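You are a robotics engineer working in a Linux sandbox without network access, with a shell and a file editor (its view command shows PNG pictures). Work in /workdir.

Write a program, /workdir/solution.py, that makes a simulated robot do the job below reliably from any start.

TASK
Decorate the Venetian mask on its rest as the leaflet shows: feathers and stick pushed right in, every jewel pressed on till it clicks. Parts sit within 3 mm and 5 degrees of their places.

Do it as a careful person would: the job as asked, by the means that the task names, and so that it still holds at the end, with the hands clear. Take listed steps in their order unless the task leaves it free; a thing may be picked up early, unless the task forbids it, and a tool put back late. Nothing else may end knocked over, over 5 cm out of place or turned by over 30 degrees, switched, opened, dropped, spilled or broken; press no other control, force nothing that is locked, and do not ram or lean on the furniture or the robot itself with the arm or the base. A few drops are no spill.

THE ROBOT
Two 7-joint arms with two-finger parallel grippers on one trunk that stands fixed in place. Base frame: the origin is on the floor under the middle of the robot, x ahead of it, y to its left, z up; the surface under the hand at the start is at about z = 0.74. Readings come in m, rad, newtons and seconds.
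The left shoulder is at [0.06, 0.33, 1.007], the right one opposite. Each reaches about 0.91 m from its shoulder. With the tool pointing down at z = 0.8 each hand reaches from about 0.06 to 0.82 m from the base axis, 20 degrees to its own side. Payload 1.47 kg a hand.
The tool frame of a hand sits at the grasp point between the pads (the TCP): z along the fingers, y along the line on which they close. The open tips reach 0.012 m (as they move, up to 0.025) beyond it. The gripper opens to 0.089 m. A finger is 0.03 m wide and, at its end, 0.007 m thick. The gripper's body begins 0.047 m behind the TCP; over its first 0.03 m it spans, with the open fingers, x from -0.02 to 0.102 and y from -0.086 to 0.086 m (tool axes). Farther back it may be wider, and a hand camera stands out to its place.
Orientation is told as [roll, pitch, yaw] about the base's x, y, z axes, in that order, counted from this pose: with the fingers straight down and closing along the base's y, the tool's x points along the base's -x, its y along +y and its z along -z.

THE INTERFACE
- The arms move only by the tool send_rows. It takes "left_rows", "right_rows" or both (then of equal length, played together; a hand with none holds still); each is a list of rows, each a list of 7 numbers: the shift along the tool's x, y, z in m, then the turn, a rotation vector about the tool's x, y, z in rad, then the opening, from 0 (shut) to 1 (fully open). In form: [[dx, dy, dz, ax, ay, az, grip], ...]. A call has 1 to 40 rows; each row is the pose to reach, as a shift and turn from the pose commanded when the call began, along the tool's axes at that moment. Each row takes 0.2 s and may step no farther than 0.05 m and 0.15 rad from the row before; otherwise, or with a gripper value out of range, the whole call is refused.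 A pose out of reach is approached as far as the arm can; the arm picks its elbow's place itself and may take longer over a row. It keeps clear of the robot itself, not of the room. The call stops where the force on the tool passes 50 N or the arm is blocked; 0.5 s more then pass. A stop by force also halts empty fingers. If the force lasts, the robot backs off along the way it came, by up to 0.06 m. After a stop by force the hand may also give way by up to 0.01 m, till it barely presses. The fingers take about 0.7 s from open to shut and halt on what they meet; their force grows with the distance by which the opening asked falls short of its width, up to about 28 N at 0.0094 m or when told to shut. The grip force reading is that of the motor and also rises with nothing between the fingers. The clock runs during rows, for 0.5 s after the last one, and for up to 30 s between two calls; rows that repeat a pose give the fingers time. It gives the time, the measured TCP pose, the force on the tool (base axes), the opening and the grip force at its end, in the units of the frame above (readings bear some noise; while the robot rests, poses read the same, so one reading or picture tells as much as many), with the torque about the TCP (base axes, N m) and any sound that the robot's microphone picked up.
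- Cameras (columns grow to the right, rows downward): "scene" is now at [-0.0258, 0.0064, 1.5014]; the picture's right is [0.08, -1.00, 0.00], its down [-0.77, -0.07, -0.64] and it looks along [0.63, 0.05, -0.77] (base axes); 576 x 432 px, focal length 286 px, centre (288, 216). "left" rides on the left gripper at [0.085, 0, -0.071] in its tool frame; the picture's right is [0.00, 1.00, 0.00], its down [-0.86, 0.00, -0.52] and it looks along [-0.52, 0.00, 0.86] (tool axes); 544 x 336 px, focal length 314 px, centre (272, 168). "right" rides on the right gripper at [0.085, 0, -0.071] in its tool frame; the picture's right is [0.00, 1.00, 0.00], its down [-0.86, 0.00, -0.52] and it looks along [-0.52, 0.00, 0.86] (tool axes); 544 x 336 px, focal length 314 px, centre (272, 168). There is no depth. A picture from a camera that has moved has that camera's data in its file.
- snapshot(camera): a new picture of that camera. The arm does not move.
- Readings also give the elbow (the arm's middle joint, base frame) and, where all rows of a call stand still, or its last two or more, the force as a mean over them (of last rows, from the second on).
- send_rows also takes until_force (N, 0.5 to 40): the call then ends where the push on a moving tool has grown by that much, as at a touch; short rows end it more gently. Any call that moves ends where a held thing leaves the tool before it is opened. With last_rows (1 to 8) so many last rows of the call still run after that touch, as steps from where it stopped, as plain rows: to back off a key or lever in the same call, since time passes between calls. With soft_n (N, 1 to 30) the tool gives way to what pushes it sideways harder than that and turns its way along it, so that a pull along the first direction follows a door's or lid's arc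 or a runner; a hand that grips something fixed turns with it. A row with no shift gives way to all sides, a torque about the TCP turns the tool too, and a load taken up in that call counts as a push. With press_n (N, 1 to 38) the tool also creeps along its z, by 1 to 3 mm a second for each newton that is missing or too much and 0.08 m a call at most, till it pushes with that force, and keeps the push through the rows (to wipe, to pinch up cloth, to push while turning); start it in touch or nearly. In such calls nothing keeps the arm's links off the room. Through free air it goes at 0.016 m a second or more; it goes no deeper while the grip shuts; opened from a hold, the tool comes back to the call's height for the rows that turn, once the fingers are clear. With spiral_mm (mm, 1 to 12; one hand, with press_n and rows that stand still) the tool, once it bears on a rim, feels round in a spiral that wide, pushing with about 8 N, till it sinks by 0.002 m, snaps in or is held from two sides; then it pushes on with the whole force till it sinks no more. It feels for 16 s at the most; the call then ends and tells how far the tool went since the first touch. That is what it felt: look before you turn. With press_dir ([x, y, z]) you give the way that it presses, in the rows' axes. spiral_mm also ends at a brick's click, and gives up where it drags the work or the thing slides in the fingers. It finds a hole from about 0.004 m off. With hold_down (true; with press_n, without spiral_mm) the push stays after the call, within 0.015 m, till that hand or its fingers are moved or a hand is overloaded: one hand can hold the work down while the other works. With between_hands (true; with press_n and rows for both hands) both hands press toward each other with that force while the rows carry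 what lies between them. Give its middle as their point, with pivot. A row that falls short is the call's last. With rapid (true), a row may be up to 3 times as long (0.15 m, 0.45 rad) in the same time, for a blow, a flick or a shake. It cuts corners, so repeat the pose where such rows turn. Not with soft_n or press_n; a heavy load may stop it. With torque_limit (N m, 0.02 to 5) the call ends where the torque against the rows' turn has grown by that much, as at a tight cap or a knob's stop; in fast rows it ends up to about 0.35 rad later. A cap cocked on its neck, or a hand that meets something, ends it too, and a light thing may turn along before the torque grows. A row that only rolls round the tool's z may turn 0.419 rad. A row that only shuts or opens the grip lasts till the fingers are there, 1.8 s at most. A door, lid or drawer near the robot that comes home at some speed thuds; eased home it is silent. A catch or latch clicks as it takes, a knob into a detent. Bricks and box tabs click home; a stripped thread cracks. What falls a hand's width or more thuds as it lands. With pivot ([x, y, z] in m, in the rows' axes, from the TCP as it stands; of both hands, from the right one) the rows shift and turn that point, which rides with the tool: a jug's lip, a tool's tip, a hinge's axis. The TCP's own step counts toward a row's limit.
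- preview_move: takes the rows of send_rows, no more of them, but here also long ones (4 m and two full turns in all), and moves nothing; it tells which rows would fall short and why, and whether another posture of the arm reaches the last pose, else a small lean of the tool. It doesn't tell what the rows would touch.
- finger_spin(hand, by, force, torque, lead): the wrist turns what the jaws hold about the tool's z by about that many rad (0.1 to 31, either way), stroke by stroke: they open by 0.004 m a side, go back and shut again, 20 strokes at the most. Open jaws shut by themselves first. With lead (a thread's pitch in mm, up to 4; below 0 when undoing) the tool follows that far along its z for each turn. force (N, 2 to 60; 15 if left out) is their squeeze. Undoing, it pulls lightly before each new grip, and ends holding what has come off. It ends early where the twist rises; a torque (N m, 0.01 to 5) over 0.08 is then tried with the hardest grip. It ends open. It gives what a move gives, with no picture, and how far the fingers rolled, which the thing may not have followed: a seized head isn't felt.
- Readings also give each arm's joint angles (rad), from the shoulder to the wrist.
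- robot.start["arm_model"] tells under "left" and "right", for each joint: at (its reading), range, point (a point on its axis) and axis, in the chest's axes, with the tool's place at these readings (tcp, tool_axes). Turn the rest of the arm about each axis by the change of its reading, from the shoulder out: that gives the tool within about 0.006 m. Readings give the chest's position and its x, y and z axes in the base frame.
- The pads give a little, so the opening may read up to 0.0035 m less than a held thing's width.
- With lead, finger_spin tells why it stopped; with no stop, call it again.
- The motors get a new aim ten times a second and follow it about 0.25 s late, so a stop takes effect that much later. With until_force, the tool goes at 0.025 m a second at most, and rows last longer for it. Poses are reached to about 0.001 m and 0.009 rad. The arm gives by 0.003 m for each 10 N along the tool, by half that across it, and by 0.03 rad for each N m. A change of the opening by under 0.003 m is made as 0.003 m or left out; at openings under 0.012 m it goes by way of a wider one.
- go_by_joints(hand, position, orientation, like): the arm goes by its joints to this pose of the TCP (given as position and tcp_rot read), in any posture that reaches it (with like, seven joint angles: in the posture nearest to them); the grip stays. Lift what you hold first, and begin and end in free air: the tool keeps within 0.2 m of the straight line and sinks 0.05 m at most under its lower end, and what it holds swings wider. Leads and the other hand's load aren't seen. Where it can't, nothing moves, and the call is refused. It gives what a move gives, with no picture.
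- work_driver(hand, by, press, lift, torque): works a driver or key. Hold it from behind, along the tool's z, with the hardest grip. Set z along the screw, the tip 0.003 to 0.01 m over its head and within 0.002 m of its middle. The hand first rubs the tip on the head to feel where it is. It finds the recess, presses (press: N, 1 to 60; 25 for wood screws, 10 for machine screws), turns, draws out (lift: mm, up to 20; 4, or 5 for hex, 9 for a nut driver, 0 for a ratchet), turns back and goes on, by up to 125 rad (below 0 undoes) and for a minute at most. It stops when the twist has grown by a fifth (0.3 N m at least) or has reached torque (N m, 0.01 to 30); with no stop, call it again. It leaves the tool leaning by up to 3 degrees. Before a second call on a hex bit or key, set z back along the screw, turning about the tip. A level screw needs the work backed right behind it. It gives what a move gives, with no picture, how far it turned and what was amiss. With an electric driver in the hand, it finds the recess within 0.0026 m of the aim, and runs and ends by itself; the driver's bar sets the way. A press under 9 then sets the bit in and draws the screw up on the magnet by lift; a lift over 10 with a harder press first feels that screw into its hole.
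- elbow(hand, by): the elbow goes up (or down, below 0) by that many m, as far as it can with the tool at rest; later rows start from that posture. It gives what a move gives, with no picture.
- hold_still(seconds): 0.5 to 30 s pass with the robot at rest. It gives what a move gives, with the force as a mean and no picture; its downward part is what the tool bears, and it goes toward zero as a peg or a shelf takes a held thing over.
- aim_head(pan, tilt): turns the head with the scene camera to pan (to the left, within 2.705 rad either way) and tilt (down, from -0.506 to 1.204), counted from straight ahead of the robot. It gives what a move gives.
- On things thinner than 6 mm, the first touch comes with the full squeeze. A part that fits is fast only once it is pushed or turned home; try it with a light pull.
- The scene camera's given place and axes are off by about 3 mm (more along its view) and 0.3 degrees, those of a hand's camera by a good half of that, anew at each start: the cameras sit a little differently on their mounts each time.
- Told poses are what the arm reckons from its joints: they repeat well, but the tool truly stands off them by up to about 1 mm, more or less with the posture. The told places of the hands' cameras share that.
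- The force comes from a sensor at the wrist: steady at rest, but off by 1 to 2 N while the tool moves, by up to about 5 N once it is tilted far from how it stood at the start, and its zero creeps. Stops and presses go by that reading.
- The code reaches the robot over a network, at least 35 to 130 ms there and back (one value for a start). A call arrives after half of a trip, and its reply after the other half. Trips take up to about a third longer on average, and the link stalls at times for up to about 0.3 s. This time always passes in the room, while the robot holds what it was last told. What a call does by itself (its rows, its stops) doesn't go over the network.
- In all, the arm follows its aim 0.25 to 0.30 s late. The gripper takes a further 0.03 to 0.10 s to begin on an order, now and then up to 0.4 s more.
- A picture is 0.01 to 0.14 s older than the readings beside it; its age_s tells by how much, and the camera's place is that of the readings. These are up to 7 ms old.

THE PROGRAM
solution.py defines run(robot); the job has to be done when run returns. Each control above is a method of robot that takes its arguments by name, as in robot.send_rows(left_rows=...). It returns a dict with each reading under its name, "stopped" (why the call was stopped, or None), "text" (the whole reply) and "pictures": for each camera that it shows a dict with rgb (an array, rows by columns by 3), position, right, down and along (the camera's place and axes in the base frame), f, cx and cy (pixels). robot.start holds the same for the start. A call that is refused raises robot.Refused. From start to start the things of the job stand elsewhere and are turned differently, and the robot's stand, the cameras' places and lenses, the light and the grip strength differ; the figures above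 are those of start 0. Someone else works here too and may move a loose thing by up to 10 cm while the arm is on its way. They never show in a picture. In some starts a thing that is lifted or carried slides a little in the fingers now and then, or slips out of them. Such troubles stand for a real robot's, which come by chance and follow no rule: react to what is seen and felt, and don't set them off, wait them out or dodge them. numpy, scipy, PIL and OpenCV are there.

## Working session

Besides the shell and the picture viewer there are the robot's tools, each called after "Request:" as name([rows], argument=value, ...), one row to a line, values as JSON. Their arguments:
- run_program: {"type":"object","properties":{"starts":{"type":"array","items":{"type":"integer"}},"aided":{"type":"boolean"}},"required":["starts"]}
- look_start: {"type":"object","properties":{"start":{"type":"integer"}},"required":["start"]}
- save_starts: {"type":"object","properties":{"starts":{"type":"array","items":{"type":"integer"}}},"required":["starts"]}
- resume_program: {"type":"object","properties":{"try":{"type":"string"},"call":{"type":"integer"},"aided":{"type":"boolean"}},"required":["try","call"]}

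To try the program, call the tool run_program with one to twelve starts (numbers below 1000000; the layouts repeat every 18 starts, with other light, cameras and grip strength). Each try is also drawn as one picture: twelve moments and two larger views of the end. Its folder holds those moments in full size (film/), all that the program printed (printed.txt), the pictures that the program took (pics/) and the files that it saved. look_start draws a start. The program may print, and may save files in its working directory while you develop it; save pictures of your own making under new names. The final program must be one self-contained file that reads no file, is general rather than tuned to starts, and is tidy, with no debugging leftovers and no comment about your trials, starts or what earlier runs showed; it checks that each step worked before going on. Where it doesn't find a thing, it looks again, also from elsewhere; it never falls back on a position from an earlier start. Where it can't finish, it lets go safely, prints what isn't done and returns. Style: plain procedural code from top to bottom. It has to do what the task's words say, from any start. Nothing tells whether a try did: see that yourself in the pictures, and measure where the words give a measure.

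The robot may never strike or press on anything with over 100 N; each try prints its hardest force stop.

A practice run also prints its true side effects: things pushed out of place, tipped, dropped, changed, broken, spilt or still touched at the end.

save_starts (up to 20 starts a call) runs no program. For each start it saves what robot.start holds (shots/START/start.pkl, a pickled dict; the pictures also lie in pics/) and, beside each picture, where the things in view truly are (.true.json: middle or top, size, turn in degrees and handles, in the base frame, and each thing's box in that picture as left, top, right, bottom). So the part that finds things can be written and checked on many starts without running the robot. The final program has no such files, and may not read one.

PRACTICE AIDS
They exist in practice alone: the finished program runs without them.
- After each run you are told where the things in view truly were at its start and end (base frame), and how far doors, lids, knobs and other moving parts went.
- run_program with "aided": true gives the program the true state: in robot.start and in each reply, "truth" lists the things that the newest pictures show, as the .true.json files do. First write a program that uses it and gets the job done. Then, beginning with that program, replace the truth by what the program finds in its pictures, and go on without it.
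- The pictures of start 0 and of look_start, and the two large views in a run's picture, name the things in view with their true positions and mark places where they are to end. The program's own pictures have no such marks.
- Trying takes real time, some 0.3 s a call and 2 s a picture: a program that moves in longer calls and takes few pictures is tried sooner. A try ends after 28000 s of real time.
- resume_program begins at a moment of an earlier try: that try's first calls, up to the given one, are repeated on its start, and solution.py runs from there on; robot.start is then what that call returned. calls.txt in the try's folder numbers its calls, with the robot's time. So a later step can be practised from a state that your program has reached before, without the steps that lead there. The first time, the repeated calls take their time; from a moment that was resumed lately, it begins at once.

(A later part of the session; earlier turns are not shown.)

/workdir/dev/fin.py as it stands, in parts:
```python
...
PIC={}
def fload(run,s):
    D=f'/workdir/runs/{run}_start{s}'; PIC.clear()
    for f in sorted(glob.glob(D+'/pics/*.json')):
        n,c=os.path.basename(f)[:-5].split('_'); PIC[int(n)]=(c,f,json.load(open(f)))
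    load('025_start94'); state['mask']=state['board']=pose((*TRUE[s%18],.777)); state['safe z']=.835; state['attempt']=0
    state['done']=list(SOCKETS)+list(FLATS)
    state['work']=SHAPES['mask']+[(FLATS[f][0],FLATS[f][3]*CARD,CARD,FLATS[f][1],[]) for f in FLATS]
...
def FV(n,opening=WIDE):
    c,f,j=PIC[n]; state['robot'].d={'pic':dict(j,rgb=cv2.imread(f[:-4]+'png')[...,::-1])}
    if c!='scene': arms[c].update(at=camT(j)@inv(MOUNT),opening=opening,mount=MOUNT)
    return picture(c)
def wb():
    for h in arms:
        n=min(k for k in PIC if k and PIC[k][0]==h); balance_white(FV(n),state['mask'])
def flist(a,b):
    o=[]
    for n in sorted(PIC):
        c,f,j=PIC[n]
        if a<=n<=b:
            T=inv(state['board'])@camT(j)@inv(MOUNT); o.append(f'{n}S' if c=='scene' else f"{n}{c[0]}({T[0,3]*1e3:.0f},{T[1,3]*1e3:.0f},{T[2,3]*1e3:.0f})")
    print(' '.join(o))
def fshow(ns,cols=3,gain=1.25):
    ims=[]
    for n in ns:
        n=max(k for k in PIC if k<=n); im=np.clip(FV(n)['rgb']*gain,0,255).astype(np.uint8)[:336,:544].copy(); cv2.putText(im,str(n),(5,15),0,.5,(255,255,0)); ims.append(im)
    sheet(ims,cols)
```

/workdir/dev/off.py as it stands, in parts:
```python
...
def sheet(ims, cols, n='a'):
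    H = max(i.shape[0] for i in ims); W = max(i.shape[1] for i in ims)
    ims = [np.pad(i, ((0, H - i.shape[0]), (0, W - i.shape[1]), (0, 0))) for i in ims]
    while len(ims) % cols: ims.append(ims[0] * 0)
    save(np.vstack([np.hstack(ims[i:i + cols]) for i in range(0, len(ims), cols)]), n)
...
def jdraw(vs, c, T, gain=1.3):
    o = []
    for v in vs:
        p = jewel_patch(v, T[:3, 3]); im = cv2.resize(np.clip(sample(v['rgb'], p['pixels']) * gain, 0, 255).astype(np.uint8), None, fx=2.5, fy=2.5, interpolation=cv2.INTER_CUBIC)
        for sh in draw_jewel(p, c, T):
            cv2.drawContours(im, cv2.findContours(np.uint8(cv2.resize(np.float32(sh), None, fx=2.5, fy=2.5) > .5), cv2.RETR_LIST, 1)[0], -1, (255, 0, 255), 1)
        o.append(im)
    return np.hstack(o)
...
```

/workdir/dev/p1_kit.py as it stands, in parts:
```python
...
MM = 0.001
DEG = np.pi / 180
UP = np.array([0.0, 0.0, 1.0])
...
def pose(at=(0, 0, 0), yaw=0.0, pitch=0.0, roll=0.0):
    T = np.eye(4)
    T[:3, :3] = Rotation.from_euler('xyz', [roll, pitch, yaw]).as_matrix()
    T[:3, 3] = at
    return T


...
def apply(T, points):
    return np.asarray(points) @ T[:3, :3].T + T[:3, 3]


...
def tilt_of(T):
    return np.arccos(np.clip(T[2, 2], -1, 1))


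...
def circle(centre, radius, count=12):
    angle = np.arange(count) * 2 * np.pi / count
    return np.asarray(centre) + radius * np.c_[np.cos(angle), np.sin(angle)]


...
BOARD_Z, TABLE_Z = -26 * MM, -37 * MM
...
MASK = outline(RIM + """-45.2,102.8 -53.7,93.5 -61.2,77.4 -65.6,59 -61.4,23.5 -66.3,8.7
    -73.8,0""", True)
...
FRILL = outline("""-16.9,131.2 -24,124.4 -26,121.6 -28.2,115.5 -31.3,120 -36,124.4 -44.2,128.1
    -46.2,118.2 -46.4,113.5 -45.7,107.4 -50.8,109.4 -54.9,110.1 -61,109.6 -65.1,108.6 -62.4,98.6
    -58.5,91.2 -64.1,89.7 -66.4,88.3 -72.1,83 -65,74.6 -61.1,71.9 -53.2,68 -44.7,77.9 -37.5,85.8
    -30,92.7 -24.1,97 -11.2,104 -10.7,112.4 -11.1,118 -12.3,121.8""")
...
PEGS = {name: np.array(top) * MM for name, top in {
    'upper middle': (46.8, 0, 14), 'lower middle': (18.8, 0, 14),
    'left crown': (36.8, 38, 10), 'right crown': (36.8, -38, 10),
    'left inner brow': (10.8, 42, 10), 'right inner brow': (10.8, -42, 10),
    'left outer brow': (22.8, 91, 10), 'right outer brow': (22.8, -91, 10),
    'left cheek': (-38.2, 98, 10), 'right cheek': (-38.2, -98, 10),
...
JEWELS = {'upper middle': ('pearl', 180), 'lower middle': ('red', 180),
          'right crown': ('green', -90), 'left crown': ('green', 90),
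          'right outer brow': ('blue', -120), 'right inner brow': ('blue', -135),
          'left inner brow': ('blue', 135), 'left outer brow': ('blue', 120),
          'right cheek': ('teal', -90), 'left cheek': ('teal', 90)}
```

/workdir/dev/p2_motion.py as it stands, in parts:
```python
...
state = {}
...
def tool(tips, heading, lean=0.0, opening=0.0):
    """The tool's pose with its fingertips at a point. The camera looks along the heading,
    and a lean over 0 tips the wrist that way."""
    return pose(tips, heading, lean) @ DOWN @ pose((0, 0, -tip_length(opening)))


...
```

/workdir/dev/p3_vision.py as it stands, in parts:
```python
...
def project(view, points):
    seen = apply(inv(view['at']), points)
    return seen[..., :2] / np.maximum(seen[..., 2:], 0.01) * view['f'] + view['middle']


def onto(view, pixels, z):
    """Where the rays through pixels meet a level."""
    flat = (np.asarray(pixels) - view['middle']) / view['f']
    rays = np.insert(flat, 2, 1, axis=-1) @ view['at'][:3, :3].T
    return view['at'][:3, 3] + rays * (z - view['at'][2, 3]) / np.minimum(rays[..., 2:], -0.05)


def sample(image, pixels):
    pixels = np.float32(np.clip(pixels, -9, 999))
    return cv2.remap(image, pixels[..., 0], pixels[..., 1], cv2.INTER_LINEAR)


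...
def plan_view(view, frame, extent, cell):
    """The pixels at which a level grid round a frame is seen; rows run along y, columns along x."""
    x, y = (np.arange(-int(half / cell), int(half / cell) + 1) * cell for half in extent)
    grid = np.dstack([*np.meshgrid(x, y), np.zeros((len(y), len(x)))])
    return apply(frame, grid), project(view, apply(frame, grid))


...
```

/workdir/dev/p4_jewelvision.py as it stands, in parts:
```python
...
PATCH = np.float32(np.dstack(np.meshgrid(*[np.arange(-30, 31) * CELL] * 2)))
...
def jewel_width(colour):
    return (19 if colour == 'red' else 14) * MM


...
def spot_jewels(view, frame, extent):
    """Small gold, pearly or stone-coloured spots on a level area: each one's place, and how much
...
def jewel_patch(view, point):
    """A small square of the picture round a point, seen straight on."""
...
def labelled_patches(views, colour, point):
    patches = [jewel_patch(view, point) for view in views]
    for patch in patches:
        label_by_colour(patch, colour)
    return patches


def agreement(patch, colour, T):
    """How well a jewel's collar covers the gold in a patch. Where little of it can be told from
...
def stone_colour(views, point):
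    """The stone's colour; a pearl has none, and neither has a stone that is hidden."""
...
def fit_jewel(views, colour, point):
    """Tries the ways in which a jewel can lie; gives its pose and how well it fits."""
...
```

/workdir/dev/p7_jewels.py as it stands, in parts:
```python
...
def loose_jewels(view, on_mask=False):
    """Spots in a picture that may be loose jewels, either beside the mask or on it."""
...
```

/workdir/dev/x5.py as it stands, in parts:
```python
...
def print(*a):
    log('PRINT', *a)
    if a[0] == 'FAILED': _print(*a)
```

```bash
cd /workdir/dev; python3 -c "
from fin import *
fload('029',151); flist(297,400); print(); flist(830,1110)"; grep -o "white pearl stud middle[^;]*" ../runs/029_start151/*.txt | head -2
```

```text
309l(-191,-20,58) 311l(-191,139,58) 314l(-147,59,28) 325l(-192,141,58) 327l(-192,-19,58) 329l(-127,121,133) 331l(-245,37,58) 333l(-244,-123,58) 335l(-127,270,132) 337l(-12,170,162) 340l(-92,430,233) 342l(-126,-80,132) 345r(-188,-329,59) 347r(-188,-169,58) 349r(-11,-168,162) 351r(-228,36,58) 353r(-228,196,57) 356r(-186,-275,59) 358r(-186,-434,59) 361l(82,270,202) 363l(22,109,58) 365l(22,-51,58) 367l(-2,-14,58) 369l(-1,146,58) 371l(68,0,202) 375r(-91,-275,59) 377r(-92,-114,58) 380l(58,431,231) 383l(-50,306,58) 385l(-51,145,58) 389r(-125,-280,132) 391r(84,-270,202) 393r(-181,-18,58) 395r(-182,142,59) 397r(-66,-140,58) 399r(-66,-300,58)

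831l(58,430,232) 834l(72,286,57) 836l(71,126,57) 841r(-125,-279,131) 843r(86,-270,202) 845r(-66,-300,58) 847r(-66,-140,57) 849r(-89,-142,58) 851r(-90,-301,58) 853r(-90,-430,232) 855r(60,-429,232) 858l(-92,429,232) 860l(-128,269,132) 862l(-127,119,133) 864l(-244,36,59) 866l(-244,-123,59) 868l(-12,170,162) 870l(58,430,233) 872l(-51,304,58) 874l(-50,144,59) 876l(-127,-80,132) 879r(-187,-329,58) 881r(-188,-168,57) 884l(84,270,202) 887l(21,111,58) 889l(22,-48,58) 891l(-51,291,58) 893l(-51,451,58) 895l(-3,145,57) 897l(-3,-14,58) 899l(68,0,202) 902r(-90,-372,57) 904r(-90,-212,57) 906r(-258,-127,57) 908r(-258,33,57) 911r(-196,-47,12) 916r(-126,-79,133) 918r(-193,-137,59) 920r(-288,-8,59) 923r(-211,-46,13) 930r(40,0,55) 935r(39,1,56) 939r(38,1,56) 943r(38,1,56) 947r(39,1,55) 951r(39,1,55) 955r(38,0,55) 959r(39,1,56) 963r(38,0,55) 967r(38,0,55) 971r(38,-0,56) 982l(70,0,204) 986r(-35,-383,59) 988r(-131,-254,59) 990r(-196,-139,59) 992r(-291,-10,60) 995r(-212,-48,14) 999r(-126,-81,132) 1002r(-297,-124,58) 1004r(-217,15,58) 1006r(-126,120,133) 1008r(-206,20,59) 1010r(-287,-118,58) 1012r(-126,-280,132) 1015l(-126,270,132) 1018r(-11,-169,163) 1021r(-220,-401,58) 1023r(-140,-264,58) 1025r(-218,-299,59) 1027r(-137,-161,58) 1031l(-12,170,163) 1034r(-90,-429,233) 1037l(69,-1,202) 1040r(-128,-336,59) 1042r(-48,-199,58) 1045r(-123,-243,58) 1047r(-43,-105,59) 1050l(-92,430,232) 1053r(84,-269,202) 1056r(-101,-267,58) 1058r(-20,-129,59) 1061r(-124,-268,58) 1063r(-44,-130,59) 1067r(-104,-371,59) 1069r(-23,-233,58) 1072r(58,-430,233) 1075l(83,271,202) 1078l(68,123,57) 1080l(-13,-15,58) 1083l(46,154,58) 1085l(-36,16,58) 1088l(58,430,232) 1090l(-3,316,58) 1092l(-84,177,58) 1094l(-12,170,161) 1097l(-127,119,132) 1099l(-206,19,58) 1101l(-287,-119,58) 1104l(-220,-72,12)
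```

```bash
cd /workdir/dev; cat > c55.py <<'E'
from fin import *
fload('029',151); wb(); flist(1104,1230)
p=np.array([.375,-.017,.747]); ims=[]
for n in (331,333,782,784,864,866,906,908,911,918,920,923,990,992,995,1099,1101,1104):
    v=FV(n); pt=jewel_patch(v,p); px=project(v,p+1.6*PATCH@pt['axes'][:2])
    im=cv2.resize(np.clip(sample(v['rgb'],px)*1.2,0,255).astype(np.uint8),None,fx=3,fy=3,interpolation=cv2.INTER_CUBIC); cv2.putText(im,str(n),(3,12),0,.4,(255,255,0)); ims.append(im)
sheet(ims,9)
for a,b in ((331,333),(782,784),(864,866),(906,908),(918,920),(990,992),(1099,1101)):
    vs=[FV(a),FV(b)]; c=stone_colour(vs,p); J,s=fit_jewel(vs,c,p); print(a,c,round(s,2),(J[:3,3]-p)*1e3,round(tilt_of(J)/DEG),round(np.arctan2(J[1,2],J[0,2])/DEG),[round(agreement(q,c,J),2) for q in labelled_patches(vs,c,J[:3,3])])
E
python3 c55.py
```

```text
1104l(-220,-72,12) 1112l(37,0,57) 1116l(37,-0,57) 1121l(37,0,58) 1125l(37,0,57) 1129l(37,0,58) 1133l(37,-0,58) 1137l(37,1,57) 1141l(37,1,58) 1145l(37,1,58) 1149l(37,1,59) 1153l(37,1,58) 1163l(68,1,202) 1165l(-237,11,58) 1167l(-268,-146,58) 1170l(-221,-78,12) 1178l(37,1,57) 1182l(38,1,57) 1190l(98,78,58) 1199l(118,90,58) 1208l(117,91,58) 1210l(121,1,58) 1219l(144,0,58) 1222r(99,-76,59)
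331 pearl 0.82 [1.8  1.65 4.11] 0 0 [np.float32(0.82), np.float32(0.84)]
782 pearl 0.81 [1.61 1.83 4.39] 0 0 [np.float32(0.81), np.float32(0.85)]
864 pearl 0.84 [1.78 1.89 4.37] 0 0 [np.float32(0.84), np.float32(0.85)]
906 pearl 0.81 [-2.17  0.28 -1.53] 0 0 [np.float32(0.83), np.float32(0.81)]
918 pearl 0.8 [-1.79  0.02 -1.9 ] 0 0 [np.float32(0.8), np.float32(0.81)]
990 pearl 0.79 [-1.97 -0.93 -1.67] 0 0 [np.float32(0.79), np.float32(0.82)]
1099 pearl 0.0 [ 0.93  1.16 -0.98] 0 0 [np.float32(0.0), np.float32(0.0)]
```

View /workdir/pics/a.png

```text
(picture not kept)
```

```bash
cd /workdir/dev; cat > c56.py <<'E'
from fin import *
fload('029',151); wb()
p=np.array([.375,-.017,.747])
for o,a,b in ((329,331,333),(862,864,866)):
    S=[s for s in loose_jewels(FV(o)) if norm(s[0]-p)<.02]; print([((s[0]-p)*1e3) for s in S])
    vs=[FV(a),FV(b)]; pt=S[0][0]
    near=[s for s,_ in spot_jewels(vs[0],pose(pt),(.015,.015)) if norm(s-pt)<.025]; print('near',[(s-p)*1e3 for s in near])
    for dz in (-3,0,3,6,11):
      for d in ((0,0),(3,0),(0,3),(-3,0),(0,-3)):
        q=onto(vs[0],project(vs[0],near[0]),p[2]+dz*MM)+np.r_[d,0]*MM
        c=stone_colour(vs,q); J,s=fit_jewel(vs,c,q); print(f'{c[0]} {s:.2f} t{tilt_of(J)/DEG:.0f}',end=' | ')
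      print()
E
python3 c56.py; python3 -c "
from fin import *
fload('029',151); fshow([286,288,296,311,314,325,930,1112,1182])"
```

```text
[array([ 2.22,  2.46, -1.  ])]
near [array([-10.78,   4.46,  -1.  ])]
p 0.12 t0 | p 0.26 t0 | p 0.06 t0 | p 0.03 t0 | p 0.14 t0 | 
p 0.07 t0 | p 0.26 t0 | p 0.01 t0 | p 0.03 t0 | p 0.12 t0 | 
p 0.01 t0 | p 0.02 t0 | p 0.00 t0 | p 0.01 t0 | p 0.07 t0 | 
p 0.00 t0 | p 0.00 t0 | p 0.00 t0 | p 0.00 t0 | p 0.01 t0 | 
p 0.00 t0 | p 0.00 t0 | p 0.00 t0 | p 0.00 t0 | p 0.00 t0 | 
[array([ 2.7 ,  1.82, -1.  ])]
near [array([-10.3 ,   3.82,  -1.  ])]
p 0.14 t0 | p 0.30 t0 | p 0.08 t0 | p 0.08 t0 | p 0.17 t0 | 
p 0.08 t0 | p 0.31 t0 | p 0.01 t0 | p 0.05 t0 | p 0.18 t0 | 
p 0.01 t0 | p 0.26 t0 | p 0.00 t0 | p 0.02 t0 | p 0.12 t0 | 
p 0.00 t0 | p 0.00 t0 | p 0.00 t0 | p 0.00 t0 | p 0.01 t0 | 
p 0.00 t0 | p 0.00 t0 | p 0.00 t0 | p 0.00 t0 | p 0.00 t0 | 
```

View /workdir/pics/a.png

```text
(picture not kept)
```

```bash
cd /workdir/dev; python3 -c "
from fin import *
fload('029',153); flist(420,475); print(); flist(555,640); print(); fload('029',149); flist(165,260); print(); fload('029',150); flist(205,310)"
```

```text
423l(6,-46,52) 432l(-255,313,58) 434l(-256,153,58) 437l(-222,231,12) 445l(5,50,53) 459l(-258,223,57) 461l(-259,64,57) 463l(-109,90,141) 466l(-212,144,13)

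556r(62,-430,232) 558r(-8,-169,162) 561r(-135,-36,58) 566r(-121,121,131) 568r(-228,90,58) 571r(-134,-38,57) 573r(-109,91,142) 576r(-144,54,24) 589l(-223,123,57) 591l(-128,-6,58) 593l(-125,-80,132) 595l(-219,41,58) 597l(-138,180,57) 599l(-109,89,142) 603l(-139,85,25) 615l(-152,132,58) 617l(-234,-7,58) 620l(-154,36,28) 630l(-153,131,58) 633l(-234,-7,59) 635l(-109,91,142) 638l(-154,40,24)

168l(57,50,57) 170l(-51,372,65) 172l(-7,372,28) 181l(28,106,42) 188l(28,106,57) 191r(24,-372,65) 194r(-23,-373,28) 202r(29,-106,42) 209r(29,-105,57) 212l(69,-1,200) 216r(68,-109,72) 218r(27,-108,42) 227l(71,-1,200) 230r(74,-104,77) 233r(31,-105,46) 236r(-15,-67,166) 250r(59,-431,230) 252r(22,-376,65) 254r(-22,-373,29)

205r(32,-103,44) 212r(31,-104,59) 216l(-56,233,64) 218l(-23,202,28) 226l(-55,96,41) 233l(-53,96,58) 236r(-26,-171,67) 238r(-58,-202,30) 247r(-48,-96,44) 251r(-48,-95,44) 256r(-49,-95,45) 260r(-53,-90,43) 264r(-54,-92,44) 268r(-54,-89,44) 273r(-55,-91,44) 277r(-56,-90,43) 281r(-52,-90,44) 285r(-54,-92,44) 290r(-54,-88,44) 301r(-7,-169,163) 303r(-23,-175,65) 305r(-56,-205,29)
```

```bash
cd /workdir/dev; cat > c57.py <<'E'
from fin import *
ims=[]
def add(s,ns):
    fload('029',s)
    for n in ns:
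        n=max(k for k in PIC if k<=n); im=np.clip(FV(n)['rgb']*1.2,0,255).astype(np.uint8)[:336,:544].copy(); cv2.putText(im,f'{s}:{n}',(5,15),0,.5,(255,255,0)); ims.append(im)
fload('029',153); flist(466,500); flist(638,700)
add(153,[466,480,589]); add(149,[202,209,218]); add(150,[238,247,260]); sheet(ims,3)
E
python3 c57.py
```

```text
466l(-212,144,13) 479l(-189,130,58) 481l(-189,-30,58) 484l(-124,-80,132) 488l(-191,134,58) 490l(-191,-26,58) 493l(-125,120,132) 495l(-124,-280,132) 497l(-124,270,132) 499l(-9,-170,161)
638l(-154,40,24) 650l(-143,167,58) 652l(-224,29,58) 655l(-145,73,28) 666l(-145,166,58) 668l(-226,28,58) 671l(-153,75,24) 679l(20,97,52) 691l(-186,-172,58) 693l(-186,-331,58) 695l(-124,120,132) 697l(-145,212,58) 699l(-146,371,58)
```

View /workdir/pics/a.png

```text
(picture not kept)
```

```bash
cd /workdir/dev
cat > c58.py <<'E'
from fin import *
fload('029',153); wb(); ims=[]
for a,b,p in ((479,481,(-145,50)),(589,591,(-140,85)),(595,597,(-140,85))):
    vs=[FV(a),FV(b)]; p=apply(state['board'],np.r_[p,-20]*MM)
    near=[s for s,_ in spot_jewels(vs[0],pose(p),(.015,.015)) if norm(s-p)<.025]; p=near[0]
    for c in ('pearl','red'):
        J,s=fit_jewel(vs,c,p); print(a,stone_colour(vs,p),c,round(s,2),(J[:3,3]-p)*1e3,round(tilt_of(J)/DEG),round(np.arctan2(J[1,2],J[0,2])/DEG),[round(float(agreement(q,c,J)),2) for q in labelled_patches(vs,c,J[:3,3])])
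        if c=='pearl':
            row=[jdraw(vs,c,J,1)]
            for q in labelled_patches(vs,c,J[:3,3]):
                for k in ('labels','weights'): row.append(cv2.resize(np.uint8(np.moveaxis(q[k],0,2)*255),row[0].shape[:1]*2,interpolation=0))
            ims.append(np.hstack(row))
sheet(ims,1)
fload('029',151); ims=[]
ks=[k for k in sorted(PIC) if k and PIC[k][0]=='left'][:6]
fload('029',151)
for s,n in ((151,314),(151,ks[5]),(151,232),(160,253)):
    fload('029',s); v=FV(n); g,px=plan_view(v,state['board']@pose((-.04,.08,BOARD_Z)),(.07,.08),.0004); im=np.clip(sample(v['rgb'],px)*1.8,0,255).astype(np.uint8)
    for poly,col in ((MASK,(0,255,0)),(FRILL,(255,255,0)),(circle((-.008,.058),.063,60),(0,255,255))):
        cv2.polylines(im,[np.int32((poly-(-.11,0))/.0004)],True,col,1)
    ims.append(im)
sheet(ims,4,'b')
E
python3 c58.py
```

```text
479 pearl pearl 0.42 [-1.74  1.71  0.08] 126 129 [0.42, 0.95]
479 pearl red 0.37 [ 0.92  1.81 -2.28] 118 25 [0.37, 0.83]
589 pearl pearl 0.69 [ 0.04 -1.56 -2.57] 180 0 [0.69, 0.93]
589 pearl red 0.63 [ 0.71  0.32 -4.03] 124 55 [0.63, 0.79]
595 pearl pearl 0.92 [-0.53 -0.9  -2.08] 180 0 [0.92, 0.93]
595 pearl red 0.79 [ 1.34 -0.7  -2.61] 128 -35 [0.8, 0.79]
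```

View /workdir/pics/a.png

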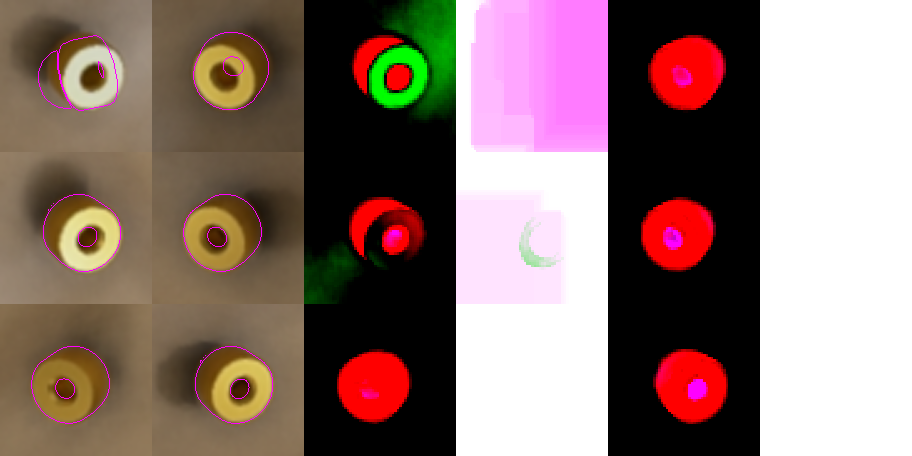

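View /workdir/pics/b.png

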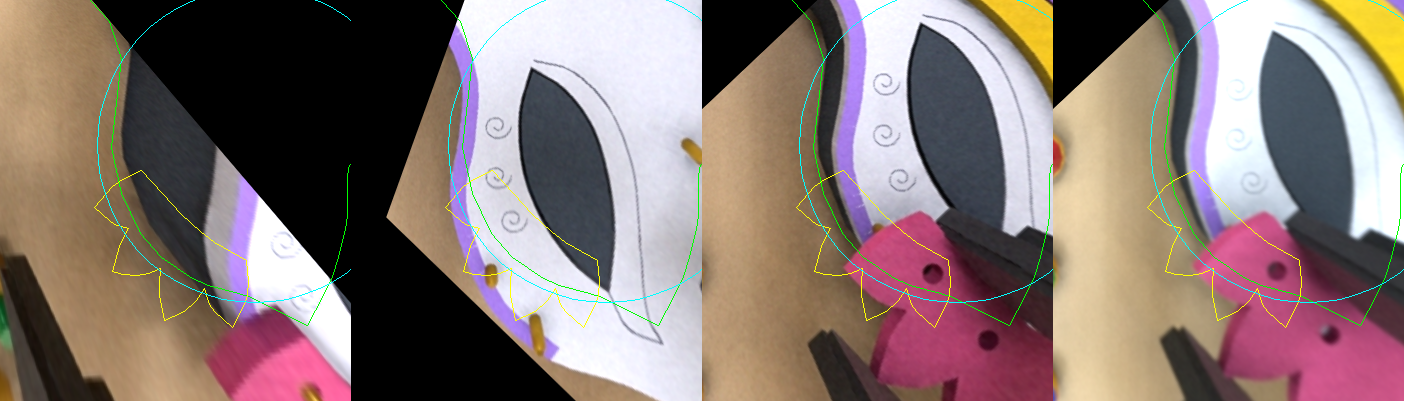

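```bash
cd /workdir/dev; mkdir -p bak10; cp p[0-9]_*.py bak10/; cat b7.py | head -40; (python3 b7.py 023 > /tmp/b7_023_old.txt 2>&1 &) ; python3 b7.py 027 > /tmp/b7_027_old.txt 2>&1; tail -5 /tmp/b7_027_old.txt | cut -c1-200; cat > c59.py <<'E'
from fin import *
fload('029',151); state['mask']=np.eye(4)
for peg,(c,h) in JEWELS.items():
    o=[]
    for ahead in (-7,-10,-12):
        w=jewel_width(c); G=pose(PEGS[peg]-UP*5*MM,h*DEG)@tool((-ahead*MM,0,0),0,0,w); best=[]
        for q,(c2,_) in JEWELS.items():
            if q==peg: continue
            P=np.insert(circle(PEGS[q][:2],jewel_width(c2)/2,36),2,PEGS[q][2]+MM,axis=1); x,y,z=apply(inv(G),P).T
            best.append((round(float(np.maximum(abs(x)-.015,abs(y)-w/2-.0025-.0075).min())*1e3,1),q))
        o.append(min(best))
    print(peg,o)
E
python3 c59.py
```

```text
from off import *
import re
from multiprocessing import Pool
def one(D):
    load(D); seen={}; out=[]; rng=np.random.default_rng(1)
    for l in open(D+'/log.txt'):
        m=re.match(r'\[(\d+)\]   jewel \w+ 2 [\d.]+ \(([^)]*)\)',l)
        if not m: continue
        n=int(m[1]); p=np.array(m[2].split(),float)*MM; key=tuple((p[:2]/.012).round())
        seen[key]=seen.get(key,0)+1
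        if seen[key]>1: continue
        ks=[k for k in META if k<=n][-2:]; vs=[V(k) for k in ks]; p=apply(state['board'],p)
        L=[t for k in META if n-6<k<n+4 for t in META[k]['truth'] if ('jewel' in t['name'] or 'stud' in t['name']) and norm(t['centre']-p)<.012]
        q=p+np.r_[rng.normal(0,1.5*MM,2),0]; q[2]=floor_under(q)+JEWEL_MIDDLE
        for v in vs:
            for T,e in surfaces()[1:]:
                if T[2,3]>q[2]+.012: cover(v,rim(T,e),False)
        c,J=make_out_jewel(vs,q); t=L[0] if L else None
        e=(J[:3,3]-t['centre'])*1e3 if t else None
        plain=(t and c and c in t['name'] and t['tilt']<3 and tilt_of(J)<.1) or (not t and not c) or (t and c and t['tilt']>80 and abs(tilt_of(J)/DEG-t['tilt'])<12 and norm(e)<2.2)
        out.append((plain,f"{D[-2:]} {n} {c} tilt {tilt_of(J)/DEG:.0f} z {(J-state['board'])[2,3]*1e3:.0f} "+(f"{t['name'][:5]} {t['tilt']} {e.round(1)}" if t else 'NONE')))
    return out
if __name__=='__main__':
    with Pool(4) as P: R=sum(P.map(one,sorted(glob.glob(f'/workdir/runs/{sys.argv[1]}_*'))),[])
    print(sum(bool(r[0]) for r in R),'plain'); print('\n'.join(r[1] for r in R if not r[0]))
18 680 blue tilt 0 z -19 NONE
23 715 teal tilt 0 z -20 NONE
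23 735 teal tilt 0 z -20 NONE
23 750 teal tilt 0 z -20 NONE
25 637 None tilt 0 z -19 teal  0 [ 0.7 -0.7  0.4]
upper middle [(-3.5, 'lower middle'), (-6.5, 'lower middle'), (-8.5, 'lower middle')]
lower middle [(11.5, 'left crown'), (11.8, 'left crown'), (12.4, 'left crown')]
right crown [(2.0, 'right inner brow'), (2.0, 'right inner brow'), (2.0, 'right inner brow')]
left crown [(2.0, 'left inner brow'), (2.0, 'left inner brow'), (2.0, 'left inner brow')]
right outer brow [(21.4, 'right inner brow'), (24.4, 'right inner brow'), (25.3, 'right cheek')]
right inner brow [(6.2, 'right crown'), (9.2, 'right crown'), (11.2, 'right crown')]
left inner brow [(6.2, 'left crown'), (9.2, 'left crown'), (11.2, 'left crown')]
left outer brow [(21.4, 'left inner brow'), (24.4, 'left inner brow'), (25.3, 'left cheek')]
right cheek [(37.0, 'right outer brow'), (37.0, 'right outer brow'), (37.0, 'right outer brow')]
left cheek [(37.0, 'left outer brow'), (37.0, 'left outer brow'), (37.0, 'left outer brow')]
```

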